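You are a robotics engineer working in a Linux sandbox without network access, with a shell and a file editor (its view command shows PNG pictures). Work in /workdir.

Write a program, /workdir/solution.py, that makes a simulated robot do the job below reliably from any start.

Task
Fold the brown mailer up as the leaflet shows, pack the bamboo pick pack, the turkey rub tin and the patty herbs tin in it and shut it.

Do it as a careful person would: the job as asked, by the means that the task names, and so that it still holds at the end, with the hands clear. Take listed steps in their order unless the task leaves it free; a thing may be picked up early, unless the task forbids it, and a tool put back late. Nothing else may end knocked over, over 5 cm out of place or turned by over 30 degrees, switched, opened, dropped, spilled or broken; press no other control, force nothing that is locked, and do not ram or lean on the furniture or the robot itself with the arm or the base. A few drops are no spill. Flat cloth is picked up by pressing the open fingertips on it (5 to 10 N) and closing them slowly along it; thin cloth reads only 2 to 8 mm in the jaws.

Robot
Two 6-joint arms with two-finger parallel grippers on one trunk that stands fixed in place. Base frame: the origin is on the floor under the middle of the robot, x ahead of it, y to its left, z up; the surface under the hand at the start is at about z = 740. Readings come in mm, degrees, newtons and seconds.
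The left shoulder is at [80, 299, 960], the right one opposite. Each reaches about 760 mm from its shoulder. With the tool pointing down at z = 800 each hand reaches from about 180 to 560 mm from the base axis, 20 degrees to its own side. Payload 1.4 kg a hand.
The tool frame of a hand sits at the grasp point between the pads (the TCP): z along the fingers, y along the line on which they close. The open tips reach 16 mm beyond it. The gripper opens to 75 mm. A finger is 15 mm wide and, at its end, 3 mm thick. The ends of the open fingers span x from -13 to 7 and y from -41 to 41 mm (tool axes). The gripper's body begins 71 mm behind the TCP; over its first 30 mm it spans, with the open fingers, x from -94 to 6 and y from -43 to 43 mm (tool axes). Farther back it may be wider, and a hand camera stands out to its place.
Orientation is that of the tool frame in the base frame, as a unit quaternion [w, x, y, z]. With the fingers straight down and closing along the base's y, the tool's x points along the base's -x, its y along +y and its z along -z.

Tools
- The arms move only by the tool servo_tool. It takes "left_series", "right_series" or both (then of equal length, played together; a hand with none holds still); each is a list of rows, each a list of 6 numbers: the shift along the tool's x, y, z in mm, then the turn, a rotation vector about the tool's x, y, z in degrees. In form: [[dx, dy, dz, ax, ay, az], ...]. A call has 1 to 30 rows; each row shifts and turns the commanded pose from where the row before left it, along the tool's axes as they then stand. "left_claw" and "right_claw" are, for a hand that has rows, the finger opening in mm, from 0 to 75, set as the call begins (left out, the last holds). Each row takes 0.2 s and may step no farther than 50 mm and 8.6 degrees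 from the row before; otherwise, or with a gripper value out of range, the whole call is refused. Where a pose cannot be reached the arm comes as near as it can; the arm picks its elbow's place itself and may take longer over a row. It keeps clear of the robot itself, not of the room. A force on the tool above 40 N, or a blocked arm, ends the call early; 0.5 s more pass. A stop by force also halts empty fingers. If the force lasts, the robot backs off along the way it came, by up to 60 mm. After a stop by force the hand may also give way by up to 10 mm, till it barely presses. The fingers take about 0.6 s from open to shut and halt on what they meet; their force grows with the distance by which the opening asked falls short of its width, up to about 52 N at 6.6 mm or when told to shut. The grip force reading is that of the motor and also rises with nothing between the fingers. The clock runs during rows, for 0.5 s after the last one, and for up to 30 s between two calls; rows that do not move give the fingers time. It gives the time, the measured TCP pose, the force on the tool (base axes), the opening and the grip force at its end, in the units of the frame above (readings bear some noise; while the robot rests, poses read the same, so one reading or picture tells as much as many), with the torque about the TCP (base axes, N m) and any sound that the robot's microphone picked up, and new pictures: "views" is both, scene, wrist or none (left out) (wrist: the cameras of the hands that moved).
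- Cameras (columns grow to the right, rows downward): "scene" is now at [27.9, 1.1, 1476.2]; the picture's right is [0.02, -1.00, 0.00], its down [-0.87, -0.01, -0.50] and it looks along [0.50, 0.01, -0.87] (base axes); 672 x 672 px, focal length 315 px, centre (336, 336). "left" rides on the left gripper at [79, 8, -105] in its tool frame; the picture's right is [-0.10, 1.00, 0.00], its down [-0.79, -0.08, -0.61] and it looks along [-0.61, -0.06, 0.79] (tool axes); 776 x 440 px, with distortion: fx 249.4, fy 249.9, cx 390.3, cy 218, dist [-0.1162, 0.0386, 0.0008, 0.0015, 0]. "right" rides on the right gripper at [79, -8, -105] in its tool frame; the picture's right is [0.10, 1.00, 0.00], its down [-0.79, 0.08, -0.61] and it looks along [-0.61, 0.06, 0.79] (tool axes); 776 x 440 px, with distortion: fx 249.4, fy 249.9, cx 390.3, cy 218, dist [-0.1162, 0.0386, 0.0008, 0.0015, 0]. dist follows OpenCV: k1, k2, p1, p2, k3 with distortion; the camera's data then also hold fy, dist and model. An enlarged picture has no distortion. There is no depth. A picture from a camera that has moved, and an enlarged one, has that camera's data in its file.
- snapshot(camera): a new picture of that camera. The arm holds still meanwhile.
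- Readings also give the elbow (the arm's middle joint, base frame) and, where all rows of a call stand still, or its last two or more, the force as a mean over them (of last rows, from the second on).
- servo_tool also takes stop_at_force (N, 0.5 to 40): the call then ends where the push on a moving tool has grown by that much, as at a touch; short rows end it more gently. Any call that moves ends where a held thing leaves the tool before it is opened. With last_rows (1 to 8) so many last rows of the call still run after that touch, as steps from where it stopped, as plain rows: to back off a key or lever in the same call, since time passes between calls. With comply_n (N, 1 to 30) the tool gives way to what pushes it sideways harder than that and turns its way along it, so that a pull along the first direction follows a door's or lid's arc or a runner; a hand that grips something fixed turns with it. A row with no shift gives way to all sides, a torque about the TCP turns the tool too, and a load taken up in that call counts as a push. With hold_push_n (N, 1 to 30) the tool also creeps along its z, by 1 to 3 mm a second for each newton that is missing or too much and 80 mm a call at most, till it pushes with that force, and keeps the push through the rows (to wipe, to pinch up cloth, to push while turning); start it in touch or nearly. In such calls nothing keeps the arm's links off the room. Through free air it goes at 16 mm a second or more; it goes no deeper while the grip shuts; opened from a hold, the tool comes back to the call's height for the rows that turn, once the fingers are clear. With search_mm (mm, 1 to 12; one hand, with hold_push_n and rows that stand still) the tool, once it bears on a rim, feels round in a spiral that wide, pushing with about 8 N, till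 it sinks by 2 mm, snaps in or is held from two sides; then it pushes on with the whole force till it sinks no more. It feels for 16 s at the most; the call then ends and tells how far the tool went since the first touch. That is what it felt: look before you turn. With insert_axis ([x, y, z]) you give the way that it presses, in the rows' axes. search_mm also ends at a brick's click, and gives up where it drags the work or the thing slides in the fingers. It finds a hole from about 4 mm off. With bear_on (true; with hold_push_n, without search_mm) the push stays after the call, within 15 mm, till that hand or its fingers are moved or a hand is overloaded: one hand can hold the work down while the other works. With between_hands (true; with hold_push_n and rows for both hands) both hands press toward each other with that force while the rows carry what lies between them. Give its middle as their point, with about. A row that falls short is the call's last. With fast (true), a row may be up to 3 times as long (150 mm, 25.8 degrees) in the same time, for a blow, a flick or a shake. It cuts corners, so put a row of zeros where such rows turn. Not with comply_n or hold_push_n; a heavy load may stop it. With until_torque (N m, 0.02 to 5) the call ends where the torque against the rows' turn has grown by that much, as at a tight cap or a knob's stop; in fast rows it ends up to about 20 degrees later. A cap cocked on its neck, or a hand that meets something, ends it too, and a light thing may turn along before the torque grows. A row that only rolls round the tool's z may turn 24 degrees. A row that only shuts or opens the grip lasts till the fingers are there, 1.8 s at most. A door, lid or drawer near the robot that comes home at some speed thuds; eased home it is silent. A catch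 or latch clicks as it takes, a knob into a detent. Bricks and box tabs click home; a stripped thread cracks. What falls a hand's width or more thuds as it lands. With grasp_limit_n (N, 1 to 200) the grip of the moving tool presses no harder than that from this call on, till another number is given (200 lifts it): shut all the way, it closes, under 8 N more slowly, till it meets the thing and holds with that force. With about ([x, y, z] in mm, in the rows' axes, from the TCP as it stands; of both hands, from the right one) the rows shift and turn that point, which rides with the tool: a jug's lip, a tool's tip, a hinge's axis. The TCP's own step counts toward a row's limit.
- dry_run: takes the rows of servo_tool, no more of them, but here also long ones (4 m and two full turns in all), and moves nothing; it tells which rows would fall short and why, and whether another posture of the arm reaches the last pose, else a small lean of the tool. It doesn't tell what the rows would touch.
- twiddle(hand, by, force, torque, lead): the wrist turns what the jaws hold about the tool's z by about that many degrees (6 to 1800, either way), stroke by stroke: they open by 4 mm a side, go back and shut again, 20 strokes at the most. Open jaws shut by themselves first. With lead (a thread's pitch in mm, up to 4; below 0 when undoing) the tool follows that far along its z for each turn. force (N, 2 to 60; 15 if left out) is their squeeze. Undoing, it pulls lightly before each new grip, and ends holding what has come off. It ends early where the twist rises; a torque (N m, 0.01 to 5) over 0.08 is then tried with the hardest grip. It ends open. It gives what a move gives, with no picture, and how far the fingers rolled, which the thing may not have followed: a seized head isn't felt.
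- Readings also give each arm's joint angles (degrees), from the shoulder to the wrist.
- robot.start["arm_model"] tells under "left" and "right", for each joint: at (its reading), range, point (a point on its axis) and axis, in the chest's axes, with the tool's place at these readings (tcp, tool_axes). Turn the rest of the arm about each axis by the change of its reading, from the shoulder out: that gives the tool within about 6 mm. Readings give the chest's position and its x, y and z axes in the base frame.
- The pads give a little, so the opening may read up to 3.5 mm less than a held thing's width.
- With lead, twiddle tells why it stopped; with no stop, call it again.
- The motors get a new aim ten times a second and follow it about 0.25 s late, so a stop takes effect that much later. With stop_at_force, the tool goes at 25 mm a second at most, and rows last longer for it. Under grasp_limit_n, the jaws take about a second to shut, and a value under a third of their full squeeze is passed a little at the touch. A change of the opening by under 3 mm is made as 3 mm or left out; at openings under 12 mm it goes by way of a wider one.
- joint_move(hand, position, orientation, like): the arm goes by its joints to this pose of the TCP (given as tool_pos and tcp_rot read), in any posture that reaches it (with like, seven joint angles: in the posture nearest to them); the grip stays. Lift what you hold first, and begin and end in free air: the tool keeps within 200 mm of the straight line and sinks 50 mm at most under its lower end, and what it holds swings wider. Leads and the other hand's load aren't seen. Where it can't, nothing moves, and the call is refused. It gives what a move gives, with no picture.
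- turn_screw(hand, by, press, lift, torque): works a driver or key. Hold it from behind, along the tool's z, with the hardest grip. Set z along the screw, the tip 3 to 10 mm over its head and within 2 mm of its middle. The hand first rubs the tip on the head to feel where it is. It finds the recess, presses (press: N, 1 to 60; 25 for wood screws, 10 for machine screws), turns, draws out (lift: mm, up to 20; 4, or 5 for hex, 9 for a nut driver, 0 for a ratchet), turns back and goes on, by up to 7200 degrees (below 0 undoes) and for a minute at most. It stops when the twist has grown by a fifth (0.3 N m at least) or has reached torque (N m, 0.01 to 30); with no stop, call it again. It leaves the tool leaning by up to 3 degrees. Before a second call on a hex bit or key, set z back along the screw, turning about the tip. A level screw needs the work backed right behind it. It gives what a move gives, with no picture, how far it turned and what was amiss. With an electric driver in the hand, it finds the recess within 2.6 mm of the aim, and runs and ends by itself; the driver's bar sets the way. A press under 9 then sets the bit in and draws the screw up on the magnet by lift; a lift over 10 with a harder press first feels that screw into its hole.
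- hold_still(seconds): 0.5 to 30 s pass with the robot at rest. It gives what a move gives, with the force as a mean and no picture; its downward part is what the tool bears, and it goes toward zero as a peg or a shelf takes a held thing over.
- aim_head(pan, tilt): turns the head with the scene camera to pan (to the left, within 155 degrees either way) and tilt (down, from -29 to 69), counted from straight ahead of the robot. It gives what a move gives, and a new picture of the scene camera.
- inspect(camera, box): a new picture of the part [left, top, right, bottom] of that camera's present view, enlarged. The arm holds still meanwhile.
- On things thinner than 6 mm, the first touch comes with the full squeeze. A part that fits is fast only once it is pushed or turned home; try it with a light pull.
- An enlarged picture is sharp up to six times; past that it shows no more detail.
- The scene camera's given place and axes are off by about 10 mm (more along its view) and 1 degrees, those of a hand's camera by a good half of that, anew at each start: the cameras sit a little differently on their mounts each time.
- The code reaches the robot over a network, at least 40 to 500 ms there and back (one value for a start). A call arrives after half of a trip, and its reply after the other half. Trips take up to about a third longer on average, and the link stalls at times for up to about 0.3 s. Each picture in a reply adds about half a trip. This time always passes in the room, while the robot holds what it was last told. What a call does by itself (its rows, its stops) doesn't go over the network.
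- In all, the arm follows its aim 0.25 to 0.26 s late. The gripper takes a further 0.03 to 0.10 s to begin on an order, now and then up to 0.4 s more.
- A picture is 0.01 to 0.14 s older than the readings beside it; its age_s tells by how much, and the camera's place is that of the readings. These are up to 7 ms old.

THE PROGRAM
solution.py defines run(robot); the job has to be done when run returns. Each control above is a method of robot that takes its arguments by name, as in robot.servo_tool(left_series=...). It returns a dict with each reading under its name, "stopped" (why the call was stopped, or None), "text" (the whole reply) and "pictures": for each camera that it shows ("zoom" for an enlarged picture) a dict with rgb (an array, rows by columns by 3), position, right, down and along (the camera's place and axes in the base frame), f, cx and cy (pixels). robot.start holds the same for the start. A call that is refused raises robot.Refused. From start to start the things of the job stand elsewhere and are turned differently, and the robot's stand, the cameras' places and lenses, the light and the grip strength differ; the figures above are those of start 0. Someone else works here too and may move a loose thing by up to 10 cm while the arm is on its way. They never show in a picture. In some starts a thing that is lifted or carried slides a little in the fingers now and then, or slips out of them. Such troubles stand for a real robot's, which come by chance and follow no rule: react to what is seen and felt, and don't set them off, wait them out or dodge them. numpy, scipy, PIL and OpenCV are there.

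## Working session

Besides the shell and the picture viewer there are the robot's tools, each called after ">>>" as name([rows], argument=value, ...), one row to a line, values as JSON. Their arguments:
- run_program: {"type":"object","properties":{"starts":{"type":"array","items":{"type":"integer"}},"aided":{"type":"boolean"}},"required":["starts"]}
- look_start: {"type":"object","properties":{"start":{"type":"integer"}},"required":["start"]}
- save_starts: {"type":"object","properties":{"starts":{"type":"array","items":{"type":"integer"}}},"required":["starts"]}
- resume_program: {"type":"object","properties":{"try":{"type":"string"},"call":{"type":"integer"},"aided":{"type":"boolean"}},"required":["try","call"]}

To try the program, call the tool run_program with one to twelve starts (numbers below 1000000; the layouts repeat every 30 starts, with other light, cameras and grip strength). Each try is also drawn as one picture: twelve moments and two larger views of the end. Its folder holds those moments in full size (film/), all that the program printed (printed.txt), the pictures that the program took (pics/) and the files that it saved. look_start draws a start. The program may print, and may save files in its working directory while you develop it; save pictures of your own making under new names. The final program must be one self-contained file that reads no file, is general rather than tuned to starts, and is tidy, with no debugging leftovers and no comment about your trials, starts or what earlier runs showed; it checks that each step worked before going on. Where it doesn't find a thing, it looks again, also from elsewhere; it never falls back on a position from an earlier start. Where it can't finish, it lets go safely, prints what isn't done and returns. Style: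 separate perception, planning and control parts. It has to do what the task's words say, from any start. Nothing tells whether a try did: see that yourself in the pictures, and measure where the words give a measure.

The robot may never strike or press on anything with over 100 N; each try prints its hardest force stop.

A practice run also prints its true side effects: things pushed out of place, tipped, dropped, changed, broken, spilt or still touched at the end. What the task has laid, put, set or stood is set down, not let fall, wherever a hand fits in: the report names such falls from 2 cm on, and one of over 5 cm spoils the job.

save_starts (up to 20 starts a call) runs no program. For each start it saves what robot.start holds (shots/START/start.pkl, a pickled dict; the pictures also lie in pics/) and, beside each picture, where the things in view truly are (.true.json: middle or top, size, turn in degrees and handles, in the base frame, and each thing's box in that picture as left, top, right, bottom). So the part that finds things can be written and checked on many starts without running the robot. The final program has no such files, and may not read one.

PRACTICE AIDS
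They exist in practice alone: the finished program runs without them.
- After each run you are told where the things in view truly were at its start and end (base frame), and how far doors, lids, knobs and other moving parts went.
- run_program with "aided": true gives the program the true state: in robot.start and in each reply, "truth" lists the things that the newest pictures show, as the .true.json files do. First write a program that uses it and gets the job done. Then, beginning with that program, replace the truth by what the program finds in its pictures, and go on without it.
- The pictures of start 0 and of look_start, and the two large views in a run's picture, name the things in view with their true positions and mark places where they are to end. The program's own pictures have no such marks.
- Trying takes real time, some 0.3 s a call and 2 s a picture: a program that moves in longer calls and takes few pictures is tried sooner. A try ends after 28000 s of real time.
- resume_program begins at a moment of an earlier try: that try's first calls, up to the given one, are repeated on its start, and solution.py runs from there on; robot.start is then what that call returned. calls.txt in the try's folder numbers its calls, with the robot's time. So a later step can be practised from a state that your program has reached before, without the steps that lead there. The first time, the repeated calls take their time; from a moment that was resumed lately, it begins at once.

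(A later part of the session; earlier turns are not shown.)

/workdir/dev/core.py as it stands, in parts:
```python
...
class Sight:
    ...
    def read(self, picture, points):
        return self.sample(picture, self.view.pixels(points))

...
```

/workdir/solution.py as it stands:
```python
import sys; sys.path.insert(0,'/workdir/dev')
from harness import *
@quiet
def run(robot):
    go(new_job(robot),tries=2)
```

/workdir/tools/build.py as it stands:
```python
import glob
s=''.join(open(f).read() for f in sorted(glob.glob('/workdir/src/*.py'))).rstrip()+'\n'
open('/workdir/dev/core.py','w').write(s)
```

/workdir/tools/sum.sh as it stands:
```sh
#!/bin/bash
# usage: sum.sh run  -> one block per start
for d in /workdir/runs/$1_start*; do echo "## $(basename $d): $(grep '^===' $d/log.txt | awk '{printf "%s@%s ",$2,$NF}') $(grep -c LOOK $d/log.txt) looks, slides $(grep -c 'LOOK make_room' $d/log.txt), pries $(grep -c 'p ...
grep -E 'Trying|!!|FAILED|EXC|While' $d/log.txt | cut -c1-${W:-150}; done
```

>>> run_program(starts=[38,41,42,43,45,47], aided=true)

```text
start 38: the program ran to its end; ended at 719 s after 464 calls; force stops 0; side effects: none; picture: runs/067_start38/film.png
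truly, at the start (base frame, mm): brown mailer middle [329.0, 107.0, 741.0], turned -101.0 degrees; bamboo pick pack middle [495.0, -155.0, 749.0], turned -100.0 degrees; brown mailer inside top [333.0, 106.0, 743.0], turned -101.0 degrees; turkey rub tin middle [416.0, 393.0, 750.0], turned 94.0 degrees; patty herbs tin middle [311.0, 419.0, 750.0], turned -155.0 degrees; brown mailer right front ear middle [221.0, 5.0, 741.0], turned to -0.0 degrees (shut 90.0, open 0.0); brown mailer right outer wall middle [304.0, -21.0, 741.0], turned to -0.0 degrees (shut 90.0, open 0.0); brown mailer right wall top middle [298.0, -55.0, 741.0], turned to 0.0 degrees (shut 90.0, open 0.0); brown mailer front wall middle [243.0, 123.0, 741.0], turned to 0.0 degrees (shut 90.0, open 0.0); brown mailer right inner wall middle [291.0, -89.0, 741.0], turned to 0.0 degrees (shut 90.0, open 0.0); brown mailer right back ear middle [391.0, -28.0, 741.0], turned to 0.0 degrees (shut 90.0, open 0.0); brown mailer back wall middle [416.0, 90.0, 741.0], turned to -0.0 degrees (shut 90.0, open 0.0); brown mailer left inner wall middle [367.0, 302.0, 741.0], turned to 0.0 degrees (shut 90.0, open 0.0); brown mailer left wall top middle [360.0, 269.0, 741.0], turned to 0.0 degrees (shut 90.0, open 0.0); brown mailer left outer wall middle [354.0, 234.0, 741.0], turned to -0.0 degrees (shut 90.0, open 0.0); brown mailer left front ear middle [267.0, 241.0, 741.0], turned to -0.0 degrees (shut 90.0, open 0.0)
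truly, at the end (base frame, mm): brown mailer middle [482.0, -1.0, 741.0], turned -90.0 degrees; brown mailer right wall top middle [482.0, -96.0, 805.0], turned to 80.0 degrees (shut 90.0, open 0.0); brown mailer left wall top middle [482.0, 94.0, 805.0], turned to 80.5 degrees (shut 90.0, open 0.0); brown mailer right outer wall middle [483.0, -100.0, 773.0], turned to 89.6 degrees (shut 90.0, open 0.0); brown mailer right inner wall middle [482.0, -93.0, 775.0], turned to 99.2 degrees (shut 90.0, open 0.0); brown mailer left outer wall middle [482.0, 97.0, 773.0], turned to 89.6 degrees (shut 90.0, open 0.0); brown mailer right lid wing middle [483.0, -83.0, 780.0], turned to 103.3 degrees (shut 90.0, open 0.0); brown mailer left inner wall middle [482.0, 90.0, 775.0], turned to 98.7 degrees (shut 90.0, open 0.0); brown mailer left lid wing middle [483.0, 81.0, 780.0], turned to 102.8 degrees (shut 90.0, open 0.0)
truly, parts that move: brown mailer right front ear turns from 90 (shut) to 0 (open) degrees: -0 at the start, -0 to 163.7 on the way, 89.5 at the end; brown mailer right outer wall turns from 90 (shut) to 0 (open) degrees: -0 at the start, -0 to 90.4 on the way, 89.6 at the end; brown mailer right wall top turns from 90 (shut) to 0 (open) degrees: 0 at the start, -0.1 to 90.2 on the way, 80 at the end; brown mailer front wall turns from 90 (shut) to 0 (open) degrees: 0 at the start, 0 to 90.4 on the way, 89.3 at the end; brown mailer right inner wall turns from 90 (shut) to 0 (open) degrees: 0 at the start, 0 to 110.9 on the way, 99.2 at the end; brown mailer right back ear turns from 90 (shut) to 0 (open) degrees: 0 at the start, -36.9 to 158 on the way, 89.5 at the end; brown mailer back wall turns from 90 (shut) to 0 (open) degrees: -0 at the start,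 -0 to 150.3 on the way, 91.1 at the end; brown mailer left inner wall turns from 90 (shut) to 0 (open) degrees: 0 at the start, 0 to 108.2 on the way, 98.7 at the end

start 41: the program ran to its end; ended at 663 s after 485 calls; force stops 0; side effects: none; picture: runs/067_start41/film.png
truly, at the start (base frame, mm): brown mailer middle [452.0, 11.0, 741.0], turned -74.0 degrees; bamboo pick pack middle [562.0, -300.0, 749.0], turned 132.0 degrees; brown mailer inside top [456.0, 12.0, 743.0], turned -74.0 degrees; turkey rub tin middle [592.0, 252.0, 750.0], turned -80.0 degrees; patty herbs tin middle [520.0, 358.0, 750.0], turned 161.0 degrees; brown mailer left inner wall middle [396.0, 202.0, 741.0], turned to 0.0 degrees (shut 90.0, open 0.0); brown mailer left wall top middle [406.0, 169.0, 741.0], turned to 0.0 degrees (shut 90.0, open 0.0); brown mailer left front ear middle [335.0, 102.0, 741.0], turned to -0.0 degrees (shut 90.0, open 0.0); brown mailer left outer wall middle [415.0, 136.0, 741.0], turned to -0.0 degrees (shut 90.0, open 0.0); brown mailer front wall middle [368.0, -14.0, 741.0], turned to 0.0 degrees (shut 90.0, open 0.0); brown mailer right front ear middle [402.0, -129.0, 741.0], turned to -0.0 degrees (shut 90.0, open 0.0); brown mailer left back ear middle [501.0, 150.0, 741.0], turned to 0.0 degrees (shut 90.0, open 0.0); brown mailer right outer wall middle [488.0, -114.0, 741.0], turned to -0.0 degrees (shut 90.0, open 0.0); brown mailer right wall top middle [498.0, -147.0, 741.0], turned to 0.0 degrees (shut 90.0, open 0.0); brown mailer right inner wall middle [508.0, -180.0, 741.0], turned to 0.0 degrees (shut 90.0, open 0.0); brown mailer left lid wing middle [589.0, 166.0, 741.0], turned to 0.0 degrees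 (shut 90.0, open 0.0)
truly, at the end (base frame, mm): brown mailer middle [486.0, -5.0, 741.0], turned -90.0 degrees; brown mailer left wall top middle [486.0, 91.0, 805.0], turned to 80.8 degrees (shut 90.0, open 0.0); brown mailer right wall top middle [487.0, -100.0, 805.0], turned to 80.9 degrees (shut 90.0, open 0.0); brown mailer left outer wall middle [486.0, 94.0, 773.0], turned to 89.6 degrees (shut 90.0, open 0.0); brown mailer right outer wall middle [487.0, -103.0, 773.0], turned to 89.6 degrees (shut 90.0, open 0.0); brown mailer left inner wall middle [486.0, 87.0, 775.0], turned to 98.4 degrees (shut 90.0, open 0.0); brown mailer right inner wall middle [487.0, -96.0, 775.0], turned to 98.4 degrees (shut 90.0, open 0.0); brown mailer left lid wing middle [487.0, 77.0, 779.0], turned to 102.2 degrees (shut 90.0, open 0.0); brown mailer right lid wing middle [488.0, -86.0, 780.0], turned to 103.3 degrees (shut 90.0, open 0.0)
truly, parts that move: brown mailer left inner wall turns from 90 (shut) to 0 (open) degrees: 0 at the start, 0 to 108.7 on the way, 98.4 at the end; brown mailer left wall top turns from 90 (shut) to 0 (open) degrees: 0 at the start, 0 to 98.1 on the way, 80.8 at the end; brown mailer left front ear turns from 90 (shut) to 0 (open) degrees: -0 at the start, -0 to 166.2 on the way, 89.5 at the end; brown mailer left outer wall turns from 90 (shut) to 0 (open) degrees: -0 at the start, -0 to 90.4 on the way, 89.6 at the end; brown mailer front wall turns from 90 (shut) to 0 (open) degrees: 0 at the start, 0 to 90 on the way, 89.3 at the end; brown mailer right front ear turns from 90 (shut) to 0 (open) degrees: -0 at the start, -0 to 163.1 on the way, 89.5 at the end; brown mailer left back ear turns from 90 (shut) to 0 (open) degrees: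 0 at the start, -45.8 to 157.7 on the way, 89.5 at the end; brown mailer right outer wall turns from 90 (shut) to 0 (open) degrees: -0 at the start, -0 to 90.4 on the way, 89.6 at the end

start 42: the program ran to its end; ended at 710 s after 511 calls; force stops 0; side effects: none; picture: runs/067_start42/film.png
truly, at the start (base frame, mm): brown mailer middle [464.0, -2.0, 741.0], turned -179.0 degrees; bamboo pick pack middle [341.0, -354.0, 749.0], turned -152.0 degrees; brown mailer inside top [464.0, -6.0, 743.0], turned -179.0 degrees; turkey rub tin middle [325.0, 204.0, 750.0], turned -71.0 degrees; patty herbs tin middle [409.0, 239.0, 750.0], turned 83.0 degrees; brown mailer right back ear middle [346.0, -91.0, 741.0], turned to 0.0 degrees (shut 90.0, open 0.0); brown mailer right lid wing middle [357.0, -179.0, 741.0], turned to 0.0 degrees (shut 90.0, open 0.0); brown mailer right wall top middle [299.0, -5.0, 741.0], turned to 0.0 degrees (shut 90.0, open 0.0); brown mailer right outer wall middle [334.0, -5.0, 741.0], turned to -0.0 degrees (shut 90.0, open 0.0); brown mailer right inner wall middle [265.0, -6.0, 741.0], turned to 0.0 degrees (shut 90.0, open 0.0); brown mailer right front ear middle [342.0, 82.0, 741.0], turned to -0.0 degrees (shut 90.0, open 0.0); brown mailer back wall middle [466.0, -90.0, 741.0], turned to -0.0 degrees (shut 90.0, open 0.0); brown mailer lid middle [468.0, -176.0, 741.0], turned to -0.0 degrees (shut 90.0, open 0.0); brown mailer tuck flap middle [469.0, -259.0, 741.0], turned to -0.0 degrees (shut 90.0, open 0.0); brown mailer front wall middle [462.0, 86.0, 741.0], turned to 0.0 degrees (shut 90.0, open 0.0); brown mailer left lid wing middle [578.0, -174.0, 741.0], turned to 0.0 degrees (shut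 90.0, open 0.0)
truly, at the end (base frame, mm): brown mailer middle [481.0, -3.0, 741.0], turned -89.0 degrees; brown mailer left wall top middle [479.0, 92.0, 805.0], turned to 80.2 degrees (shut 90.0, open 0.0); brown mailer right wall top middle [482.0, -98.0, 805.0], turned to 80.2 degrees (shut 90.0, open 0.0); brown mailer left outer wall middle [479.0, 96.0, 773.0], turned to 89.6 degrees (shut 90.0, open 0.0); brown mailer right outer wall middle [482.0, -101.0, 773.0], turned to 89.6 degrees (shut 90.0, open 0.0); brown mailer left inner wall middle [479.0, 88.0, 775.0], turned to 99.0 degrees (shut 90.0, open 0.0); brown mailer right inner wall middle [482.0, -94.0, 775.0], turned to 99.0 degrees (shut 90.0, open 0.0); brown mailer left lid wing middle [480.0, 79.0, 779.0], turned to 102.4 degrees (shut 90.0, open 0.0); brown mailer right lid wing middle [483.0, -85.0, 780.0], turned to 103.3 degrees (shut 90.0, open 0.0)
truly, parts that move: brown mailer right back ear turns from 90 (shut) to 0 (open) degrees: 0 at the start, -51.5 to 157.6 on the way, 89.5 at the end; brown mailer right lid wing turns from 90 (shut) to 0 (open) degrees: 0 at the start, 0 to 172 on the way, 103.3 at the end; brown mailer right wall top turns from 90 (shut) to 0 (open) degrees: 0 at the start, 0 to 91.8 on the way, 80.2 at the end; brown mailer right outer wall turns from 90 (shut) to 0 (open) degrees: -0 at the start, -0 to 90.4 on the way, 89.6 at the end; brown mailer right inner wall turns from 90 (shut) to 0 (open) degrees: 0 at the start, 0 to 103 on the way, 99 at the end; brown mailer right front ear turns from 90 (shut) to 0 (open) degrees: -0 at the start, -0 to 166.7 on the way, 89.5 at the end; brown mailer back wall turns from 90 (shut) to 0 (open) degrees: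 -0 at the start, -0 to 154.9 on the way, 91.1 at the end; brown mailer lid turns from 90 (shut) to 0 (open) degrees: -0 at the start, -34.7 to 91.3 on the way, 91.3 at the end

start 43: the program ran to its end; ended at 736 s after 499 calls; force stops 0; side effects: none; picture: runs/067_start43/film.png
truly, at the start (base frame, mm): brown mailer middle [385.0, 28.0, 741.0], turned -110.0 degrees; bamboo pick pack middle [477.0, -376.0, 749.0], turned -66.0 degrees; brown mailer inside top [389.0, 27.0, 743.0], turned -110.0 degrees; turkey rub tin middle [453.0, 363.0, 750.0], turned 59.0 degrees; patty herbs tin middle [554.0, 234.0, 750.0], turned 90.0 degrees; brown mailer left front ear middle [344.0, 170.0, 741.0], turned to -0.0 degrees (shut 90.0, open 0.0); brown mailer left wall top middle [440.0, 183.0, 741.0], turned to 0.0 degrees (shut 90.0, open 0.0); brown mailer left outer wall middle [429.0, 151.0, 741.0], turned to -0.0 degrees (shut 90.0, open 0.0); brown mailer left inner wall middle [452.0, 216.0, 741.0], turned to 0.0 degrees (shut 90.0, open 0.0); brown mailer right wall top middle [330.0, -127.0, 741.0], turned to 0.0 degrees (shut 90.0, open 0.0); brown mailer right inner wall middle [319.0, -160.0, 741.0], turned to 0.0 degrees (shut 90.0, open 0.0); brown mailer right outer wall middle [342.0, -94.0, 741.0], turned to -0.0 degrees (shut 90.0, open 0.0); brown mailer right front ear middle [263.0, -56.0, 741.0], turned to -0.0 degrees (shut 90.0, open 0.0); brown mailer front wall middle [302.0, 57.0, 741.0], turned to 0.0 degrees (shut 90.0, open 0.0); brown mailer right back ear middle [427.0, -114.0, 741.0], turned to 0.0 degrees (shut 90.0, open 0.0); brown mailer left back ear middle [507.0, 112.0, 741.0], turned to 0.0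 degrees (shut 90.0, open 0.0)
truly, at the end (base frame, mm): brown mailer middle [484.0, -1.0, 741.0], turned -90.0 degrees; brown mailer right wall top middle [484.0, -96.0, 805.0], turned to 80.8 degrees (shut 90.0, open 0.0); brown mailer left wall top middle [484.0, 95.0, 805.0], turned to 80.3 degrees (shut 90.0, open 0.0); brown mailer right outer wall middle [484.0, -99.0, 773.0], turned to 89.6 degrees (shut 90.0, open 0.0); brown mailer right inner wall middle [484.0, -92.0, 775.0], turned to 98.5 degrees (shut 90.0, open 0.0); brown mailer left outer wall middle [484.0, 98.0, 773.0], turned to 89.6 degrees (shut 90.0, open 0.0); brown mailer right lid wing middle [485.0, -82.0, 780.0], turned to 103.3 degrees (shut 90.0, open 0.0); brown mailer left inner wall middle [484.0, 91.0, 775.0], turned to 99.0 degrees (shut 90.0, open 0.0); brown mailer left lid wing middle [485.0, 81.0, 779.0], turned to 102.6 degrees (shut 90.0, open 0.0)
truly, parts that move: brown mailer left front ear turns from 90 (shut) to 0 (open) degrees: -0 at the start, -0 to 167.7 on the way, 89.5 at the end; brown mailer left wall top turns from 90 (shut) to 0 (open) degrees: 0 at the start, 0 to 98.2 on the way, 80.3 at the end; brown mailer left outer wall turns from 90 (shut) to 0 (open) degrees: -0 at the start, -0 to 90.4 on the way, 89.6 at the end; brown mailer left inner wall turns from 90 (shut) to 0 (open) degrees: 0 at the start, 0 to 107.9 on the way, 99 at the end; brown mailer right wall top turns from 90 (shut) to 0 (open) degrees: 0 at the start, 0 to 94.9 on the way, 80.8 at the end; brown mailer right inner wall turns from 90 (shut) to 0 (open) degrees: 0 at the start, 0 to 109.6 on the way, 98.5 at the end; brown mailer right outer wall turns from 90 (shut) to 0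 (open) degrees: -0 at the start, -0 to 90.4 on the way, 89.6 at the end; brown mailer right front ear turns from 90 (shut) to 0 (open) degrees: -0 at the start, -0 to 162.4 on the way, 89.5 at the end

start 45: the program ran to its end; ended at 785 s after 521 calls; force stops 0; side effects: none; picture: runs/067_start45/film.png
truly, at the start (base frame, mm): brown mailer middle [563.0, 113.0, 741.0], turned 66.0 degrees; bamboo pick pack middle [607.0, -293.0, 749.0], turned -132.0 degrees; brown mailer inside top [559.0, 115.0, 743.0], turned 66.0 degrees; turkey rub tin middle [341.0, 398.0, 750.0], turned -35.0 degrees; patty herbs tin middle [482.0, 458.0, 750.0], turned -72.0 degrees; brown mailer tuck flap middle [328.0, 218.0, 741.0], turned to -0.0 degrees (shut 90.0, open 0.0); brown mailer left lid wing middle [358.0, 84.0, 741.0], turned to 0.0 degrees (shut 90.0, open 0.0); brown mailer left back ear middle [434.0, 39.0, 741.0], turned to 0.0 degrees (shut 90.0, open 0.0); brown mailer lid middle [404.0, 185.0, 741.0], turned to -0.0 degrees (shut 90.0, open 0.0); brown mailer right lid wing middle [448.0, 285.0, 741.0], turned to 0.0 degrees (shut 90.0, open 0.0); brown mailer left inner wall middle [481.0, -69.0, 741.0], turned to 0.0 degrees (shut 90.0, open 0.0); brown mailer left wall top middle [495.0, -37.0, 741.0], turned to 0.0 degrees (shut 90.0, open 0.0); brown mailer left outer wall middle [509.0, -6.0, 741.0], turned to -0.0 degrees (shut 90.0, open 0.0); brown mailer back wall middle [482.0, 149.0, 741.0], turned to -0.0 degrees (shut 90.0, open 0.0); brown mailer right back ear middle [533.0, 258.0, 741.0], turned to 0.0 degrees (shut 90.0, open 0.0); brown mailer left front ear middle [593.0, -32.0, 741.0], turned to -0.0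 degrees (shut 90.0, open 0.0)
truly, at the end (base frame, mm): brown mailer middle [485.0, -2.0, 741.0], turned -91.0 degrees; brown mailer right wall top middle [483.0, -97.0, 805.0], turned to 79.8 degrees (shut 90.0, open 0.0); brown mailer left wall top middle [486.0, 93.0, 805.0], turned to 80.6 degrees (shut 90.0, open 0.0); brown mailer right outer wall middle [483.0, -100.0, 773.0], turned to 89.6 degrees (shut 90.0, open 0.0); brown mailer right inner wall middle [484.0, -93.0, 775.0], turned to 99.4 degrees (shut 90.0, open 0.0); brown mailer left outer wall middle [486.0, 97.0, 773.0], turned to 89.6 degrees (shut 90.0, open 0.0); brown mailer right lid wing middle [485.0, -83.0, 780.0], turned to 103.3 degrees (shut 90.0, open 0.0); brown mailer left inner wall middle [486.0, 90.0, 775.0], turned to 98.7 degrees (shut 90.0, open 0.0); brown mailer left lid wing middle [487.0, 80.0, 779.0], turned to 102.6 degrees (shut 90.0, open 0.0)
truly, parts that move: brown mailer tuck flap turns from 90 (shut) to 0 (open) degrees: -0 at the start, -1.4 to 115.2 on the way, 88.2 at the end; brown mailer left lid wing turns from 90 (shut) to 0 (open) degrees: 0 at the start, -17.4 to 172 on the way, 102.6 at the end; brown mailer left back ear turns from 90 (shut) to 0 (open) degrees: 0 at the start, -47.1 to 158.6 on the way, 89.5 at the end; brown mailer lid turns from 90 (shut) to 0 (open) degrees: -0 at the start, -32.9 to 91.4 on the way, 91.3 at the end; brown mailer right lid wing turns from 90 (shut) to 0 (open) degrees: 0 at the start, 0 to 172 on the way, 103.3 at the end; brown mailer left inner wall turns from 90 (shut) to 0 (open) degrees: 0 at the start, 0 to 107.1 on the way, 98.7 at the end; brown mailer left wall top turns from 90 (shut) to 0 (open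) degrees: 0 at the start, -0.1 to 98 on the way, 80.6 at the end; brown mailer left outer wall turns from 90 (shut) to 0 (open) degrees: -0 at the start, -0 to 90.4 on the way, 89.6 at the end

start 47: the program ran to its end; ended at 695 s after 492 calls; force stops 0; side effects: none; picture: runs/067_start47/film.png
truly, at the start (base frame, mm): brown mailer middle [362.0, -54.0, 741.0], turned -97.0 degrees; bamboo pick pack middle [608.0, -318.0, 749.0], turned -103.0 degrees; brown mailer inside top [366.0, -55.0, 743.0], turned -97.0 degrees; turkey rub tin middle [369.0, 287.0, 750.0], turned 47.0 degrees; patty herbs tin middle [592.0, 135.0, 750.0], turned 168.0 degrees; brown mailer right front ear middle [261.0, -162.0, 741.0], turned to -0.0 degrees (shut 90.0, open 0.0); brown mailer right outer wall middle [345.0, -183.0, 741.0], turned to -0.0 degrees (shut 90.0, open 0.0); brown mailer right wall top middle [341.0, -218.0, 741.0], turned to 0.0 degrees (shut 90.0, open 0.0); brown mailer left front ear middle [291.0, 76.0, 741.0], turned to -0.0 degrees (shut 90.0, open 0.0); brown mailer left inner wall middle [387.0, 143.0, 741.0], turned to 0.0 degrees (shut 90.0, open 0.0); brown mailer left wall top middle [383.0, 109.0, 741.0], turned to 0.0 degrees (shut 90.0, open 0.0); brown mailer right inner wall middle [337.0, -252.0, 741.0], turned to 0.0 degrees (shut 90.0, open 0.0); brown mailer front wall middle [275.0, -43.0, 741.0], turned to 0.0 degrees (shut 90.0, open 0.0); brown mailer left outer wall middle [378.0, 75.0, 741.0], turned to -0.0 degrees (shut 90.0, open 0.0); brown mailer right back ear middle [433.0, -184.0, 741.0], turned to 0.0 degrees (shut 90.0, open 0.0); brown mailer back wall middle [449.0, -66.0, 741.0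], turned to -0.0 degrees (shut 90.0, open 0.0)
truly, at the end (base frame, mm): brown mailer left wall top middle [474.0, 89.0, 805.0], turned to 80.3 degrees (shut 90.0, open 0.0); brown mailer right wall top middle [481.0, -101.0, 805.0], turned to 80.4 degrees (shut 90.0, open 0.0); brown mailer left outer wall middle [474.0, 93.0, 773.0], turned to 89.6 degrees (shut 90.0, open 0.0); brown mailer right outer wall middle [482.0, -104.0, 773.0], turned to 89.6 degrees (shut 90.0, open 0.0); brown mailer left inner wall middle [474.0, 86.0, 775.0], turned to 99.0 degrees (shut 90.0, open 0.0); brown mailer right inner wall middle [481.0, -97.0, 775.0], turned to 98.9 degrees (shut 90.0, open 0.0); brown mailer left lid wing middle [476.0, 76.0, 779.0], turned to 102.6 degrees (shut 90.0, open 0.0); brown mailer right lid wing middle [482.0, -87.0, 780.0], turned to 103.3 degrees (shut 90.0, open 0.0)
truly, parts that move: brown mailer right front ear turns from 90 (shut) to 0 (open) degrees: -0 at the start, -0 to 159.1 on the way, 89.5 at the end; brown mailer right outer wall turns from 90 (shut) to 0 (open) degrees: -0 at the start, -0 to 90.4 on the way, 89.6 at the end; brown mailer right wall top turns from 90 (shut) to 0 (open) degrees: 0 at the start, 0 to 96.9 on the way, 80.4 at the end; brown mailer left front ear turns from 90 (shut) to 0 (open) degrees: -0 at the start, -0 to 167.6 on the way, 89.5 at the end; brown mailer left inner wall turns from 90 (shut) to 0 (open) degrees: 0 at the start, 0 to 107.8 on the way, 99 at the end; brown mailer left wall top turns from 90 (shut) to 0 (open) degrees: 0 at the start, 0 to 98.1 on the way, 80.3 at the end; brown mailer right inner wall turns from 90 (shut) to 0 (open) degrees: 0 at the start, 0 to 111.3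 on the way, 98.9 at the end; brown mailer front wall turns from 90 (shut) to 0 (open) degrees: 0 at the start, 0 to 91.2 on the way, 89.3 at the end
```

```bash
cd /workdir && tools/sum.sh 067 && for s in 38 41 42 43 45 47; do echo "-- $s"; grep -E '^inside' runs/067_start$s/log.txt | cut -c1-110; grep -E 'TUR|PAT' runs/067_start$s/log.txt | tail -1 | cut -c1-200; grep LOOK runs/067_start$s/log.txt | tail -1 | cut -c1-160; done
```

```text
## 067_start38: 0@0 1@35 2@40 3@75 4@110 5@180 6@197 7@229 8@263 9@297 10@339 11@366 12@393  43 looks, slides 2, pries 6 END call 464
## 067_start41: 0@0 1@31 2@36 3@81 4@116 5@198 6@215 7@247 8@280 9@315 10@359 11@387 12@415  44 looks, slides 2, pries 11 END call 485
## 067_start42: 0@0 1@33 2@38 3@104 4@139 5@221 6@238 7@271 8@304 9@338 10@384 11@410 12@438  45 looks, slides 3, pries 12 END call 511
## 067_start43: 0@0 1@35 2@40 3@95 4@130 5@210 6@227 7@260 8@294 9@329 10@372 11@402 12@429  44 looks, slides 2, pries 12 END call 499
## 067_start45: 0@0 1@31 2@36 3@115 4@150 5@230 6@247 7@279 8@312 9@347 10@392 11@421 12@451  48 looks, slides 6, pries 12 END call 521
## 067_start47: 0@0 1@35 2@40 3@84 4@119 5@201 6@218 7@251 8@284 9@318 10@363 11@393 12@421  43 looks, slides 1, pries 12 END call 492
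-- 38
inside bam None [424,-5,-92] bam(458,-414,749) tur(416,393,750) pat(311,419,750) w-2
inside bam [3.5 2.4] [425,-5,-92] BAM(4,3,12) tur(416,393,750) pat(311,419,750) w-2
inside bam [ 2.6 33.2] [429,-5,-92] BAM(3,34,12) tur(416,393,750) pat(311,419,750) w-2
inside tur None [429,-5,-92] BAM(3,34,12) tur(416,393,750) pat(311,419,750) w-2
inside tur [34.9 -6.6] [429,-7,-91] BAM(3,35,12) TUR(39,-12,13) pat(311,419,750) w-2
inside pat None [429,-7,-91] BAM(3,35,12) TUR(39,-12,13) pat(311,419,750) w-2
inside pat [-33.3 -11.7] [429,-7,-91] BAM(3,35,12) TUR(39,-12,13) PAT(-32,-13,13) w-2
464 shut>park:1831  l<-0,3,2|-0,-0,-1|0.0> r<-1,1,1|0,-0,-1|16.8> [482,-1,-90] BAM(2,34,12) TUR(38,-16,13) PAT(-33,-17,13) w+103 w-103
463 LOOK fold_lid_down>press_lid_home:2490 [484.1  -5.1] -90.1  F89 B92 L91 T86 w+100 w-100 | off 0 a0.90  t=714 real=1318
-- 41
inside bam None [437,-13,-92] bam(460,-416,749) tur(374,383,750) pat(520,358,750) w-3
inside bam [0.9 3.8] [438,-13,-93] BAM(1,4,12) tur(374,383,750) pat(520,358,750) w-3
inside bam [ 0.3 31.9] [442,-13,-93] BAM(0,32,12) tur(374,383,750) pat(520,358,750) w-3
inside tur None [442,-13,-93] BAM(0,32,12) tur(374,383,750) pat(520,358,750) w-3
inside tur [ 34.9 -12. ] [443,-13,-92] BAM(1,33,12) TUR(35,-13,13) pat(520,358,750) w-3
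inside pat None [443,-13,-92] BAM(1,33,12) TUR(35,-13,13) pat(520,358,750) w-3
inside pat [-35.1 -10.9] [444,-13,-93] BAM(0,35,12) TUR(36,-12,13) PAT(-34,-12,13) w-3
485 shut>park:1831  l<1,1,-0|-0,-0,0|0.0> r<-0,2,2|0,-0,-2|16.6> [486,-5,-90] BAM(0,33,12) TUR(36,-15,13) PAT(-35,-16,13) w-102 w+103
484 LOOK fold_lid_down>press_lid_home:2490 [477.3   0.9] -89.0  F89 B92 L91 T86 w+100 w-100 | off 8 a0.91  t=660 real=1243
-- 42
inside bam None [428,-4,-92] bam(330,-414,749) tur(339,386,750) pat(429,386,750) w-3
inside bam [-0.1  1.9] [428,-4,-92] BAM(-0,2,12) tur(339,386,750) pat(429,386,750) w-3
inside bam [-0.3 30.5] [432,-4,-92] BAM(-0,31,12) tur(339,386,750) pat(429,386,750) w-3
inside tur None [432,-4,-92] BAM(-0,31,12) tur(339,386,750) pat(429,386,750) w-3
inside tur [ 37.7 -12. ] [432,-5,-91] BAM(0,33,12) TUR(37,-12,13) pat(429,386,750) w-3
inside pat None [432,-5,-91] BAM(0,33,12) TUR(37,-12,13) pat(429,386,750) w-3
inside pat [-34.4 -12.1] [434,-5,-92] BAM(-0,35,12) TUR(37,-13,13) PAT(-34,-12,13) w-3
511 shut>park:1831  l<3,4,0|-0,-0,-1|0.0> r<-2,-0,-1|0,-0,1|16.7> [481,-3,-89] BAM(-0,33,12) TUR(38,-17,13) PAT(-34,-16,13) w-102 w+103
510 LOOK fold_lid_down>press_lid_home:2490 [474.5  -3.6] -88.6  F89 B92 L91 T90 w+100 w-100 | off 5 a0.88  t=706 real=1265
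-- 43
inside bam None [429,-6,-91] bam(469,-406,749) tur(423,390,750) pat(516,392,750) w-2
inside bam [2.5 1.6] [429,-6,-91] BAM(3,2,12) tur(423,390,750) pat(516,392,750) w-2
inside bam [ 2.5 31.3] [433,-7,-91] BAM(2,32,12) tur(423,390,750) pat(516,392,750) w-2
inside tur None [433,-7,-91] BAM(2,32,12) tur(423,390,750) pat(516,392,750) w-2
inside tur [ 37.  -12.6] [433,-9,-90] BAM(3,34,12) TUR(38,-13,13) pat(516,392,750) w-2
inside pat None [433,-9,-90] BAM(3,34,12) TUR(38,-13,13) pat(516,392,750) w-2
inside pat [-34.9 -11.1] [433,-9,-90] BAM(3,35,12) TUR(38,-12,13) PAT(-34,-11,13) w-2
499 shut>park:1831  l<1,2,-0|-0,-0,0|0.0> r<1,0,1|0,-0,-1|16.6> [484,-1,-90] BAM(2,33,12) TUR(37,-17,13) PAT(-35,-17,13) w+103 w-103
498 LOOK fold_lid_down>press_lid_home:2490 [478.5  -6.8] -90.3  F89 B92 L91 T90 w+100 w-100 | off 0 a0.87  t=732 real=1308
-- 45
inside bam None [430,-3,-92] bam(466,-413,749) tur(341,398,750) pat(482,458,750) w-4
inside bam [3.9 1.9] [430,-3,-92] BAM(5,2,12) tur(341,398,750) pat(482,458,750) w-4
inside bam [ 2.8 30.9] [435,-3,-92] BAM(4,31,12) tur(341,398,750) pat(482,458,750) w-4
inside tur None [435,-3,-92] BAM(4,31,12) tur(341,398,750) pat(482,458,750) w-4
inside tur [ 37.1 -12.3] [436,-4,-91] BAM(3,34,12) TUR(37,-11,13) pat(482,458,750) w-4
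inside pat None [436,-4,-91] BAM(3,34,12) TUR(37,-11,13) pat(482,458,750) w-4
inside pat [-36.  -10.4] [437,-4,-91] BAM(3,35,12) TUR(37,-12,13) PAT(-34,-12,13) w-4
521 shut>park:1831  l<-1,2,1|-0,-0,-1|0.0> r<1,3,-2|-0,-0,2|16.5> [485,-2,-91] BAM(2,33,12) TUR(38,-19,13) PAT(-35,-20,13) w+103 w-103
520 LOOK fold_lid_down>press_lid_home:2490 [477.4  -2.3] -90.9  F89 B92 L91 T86 w+100 w-100 | off 0 a0.90  t=780 real=1360
-- 47
inside bam None [419,-9,-91] bam(450,-418,749) tur(335,384,750) pat(512,382,750) w-3
inside bam [5.1 0.3] [419,-9,-91] BAM(5,1,12) tur(335,384,750) pat(512,382,750) w-3
inside bam [ 5.4 30.8] [424,-9,-91] BAM(5,31,12) tur(335,384,750) pat(512,382,750) w-3
inside tur None [424,-9,-91] BAM(5,31,12) tur(335,384,750) pat(512,382,750) w-3
inside tur [ 36.9 -11.7] [424,-10,-91] BAM(5,33,12) TUR(37,-12,13) pat(512,382,750) w-3
inside pat None [424,-10,-91] BAM(5,33,12) TUR(37,-12,13) pat(512,382,750) w-3
inside pat [-35.3 -11.5] [424,-10,-91] BAM(5,35,12) TUR(37,-12,13) PAT(-34,-12,13) w-3
492 shut>park:1831  l<1,-1,1|-0,0,-1|0.0> r<-1,3,3|0,-0,-3|16.8> [478,-6,-88] BAM(5,33,12) TUR(36,-18,13) PAT(-35,-20,13) w-103 w+103
491 LOOK fold_lid_down>press_lid_home:2490 [479.8  -1.9] -87.5  F89 B92 L91 T90 w+100 w-100 | off 0 a0.87  t=691 real=1263
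```

View /workdir/runs/067_start45/film.png

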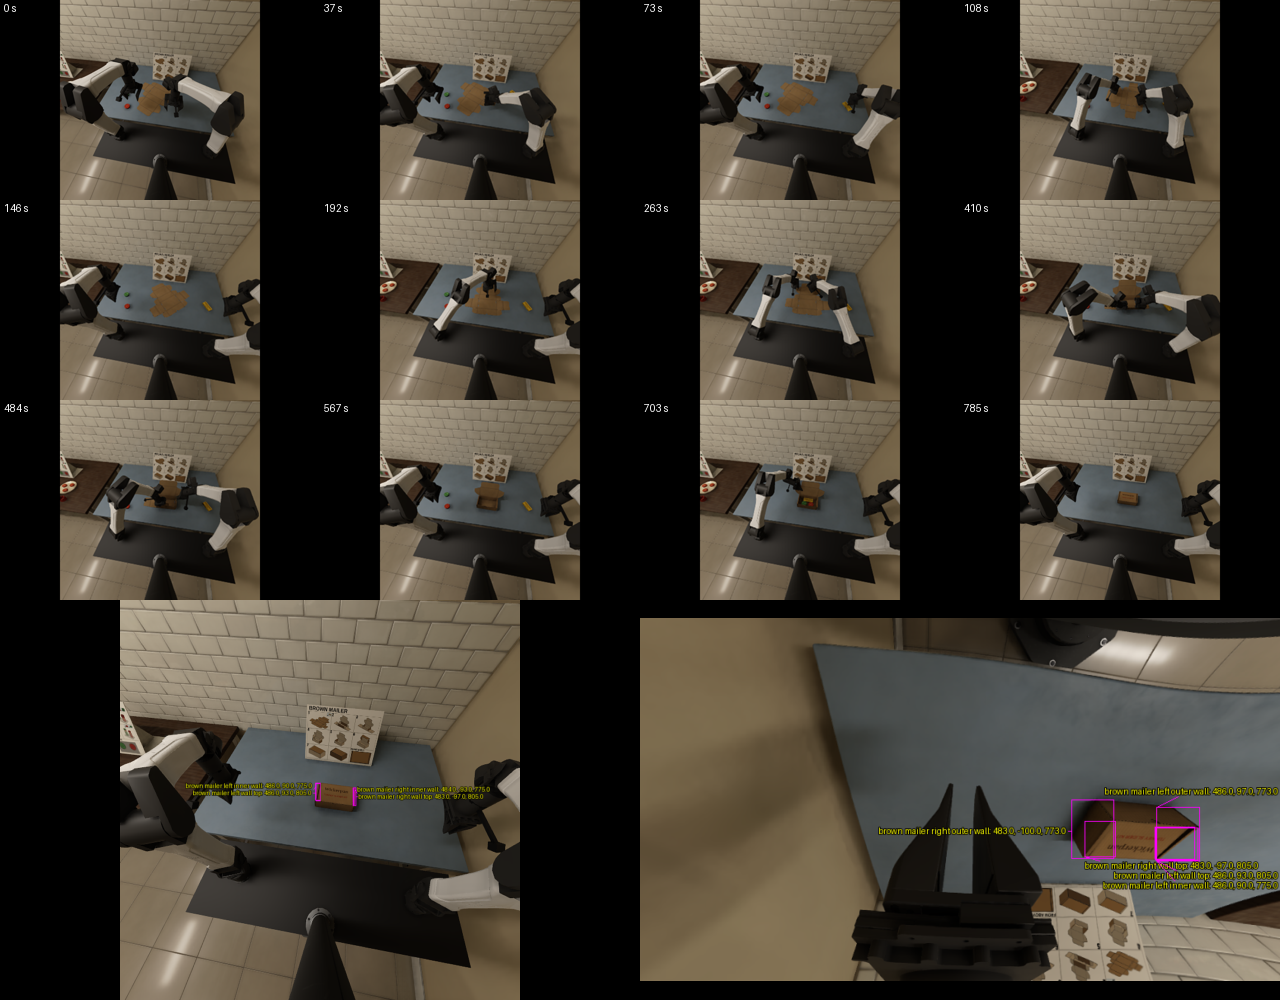

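```bash
cd /workdir && python3 tools/build.py && cp dev/core.py solution.py && cp solution.py old/solution_v1.py && python3 -c "import ast;ast.parse(open('solution.py').read())" && grep -nE 'open\(|import ' solution.py
```

```text
5:import re
6:from contextlib import suppress
7:from functools import cached_property, partial
9:import cv2
10:import numpy as np
11:from scipy.ndimage import map_coordinates
12:from scipy.spatial.transform import Rotation
```

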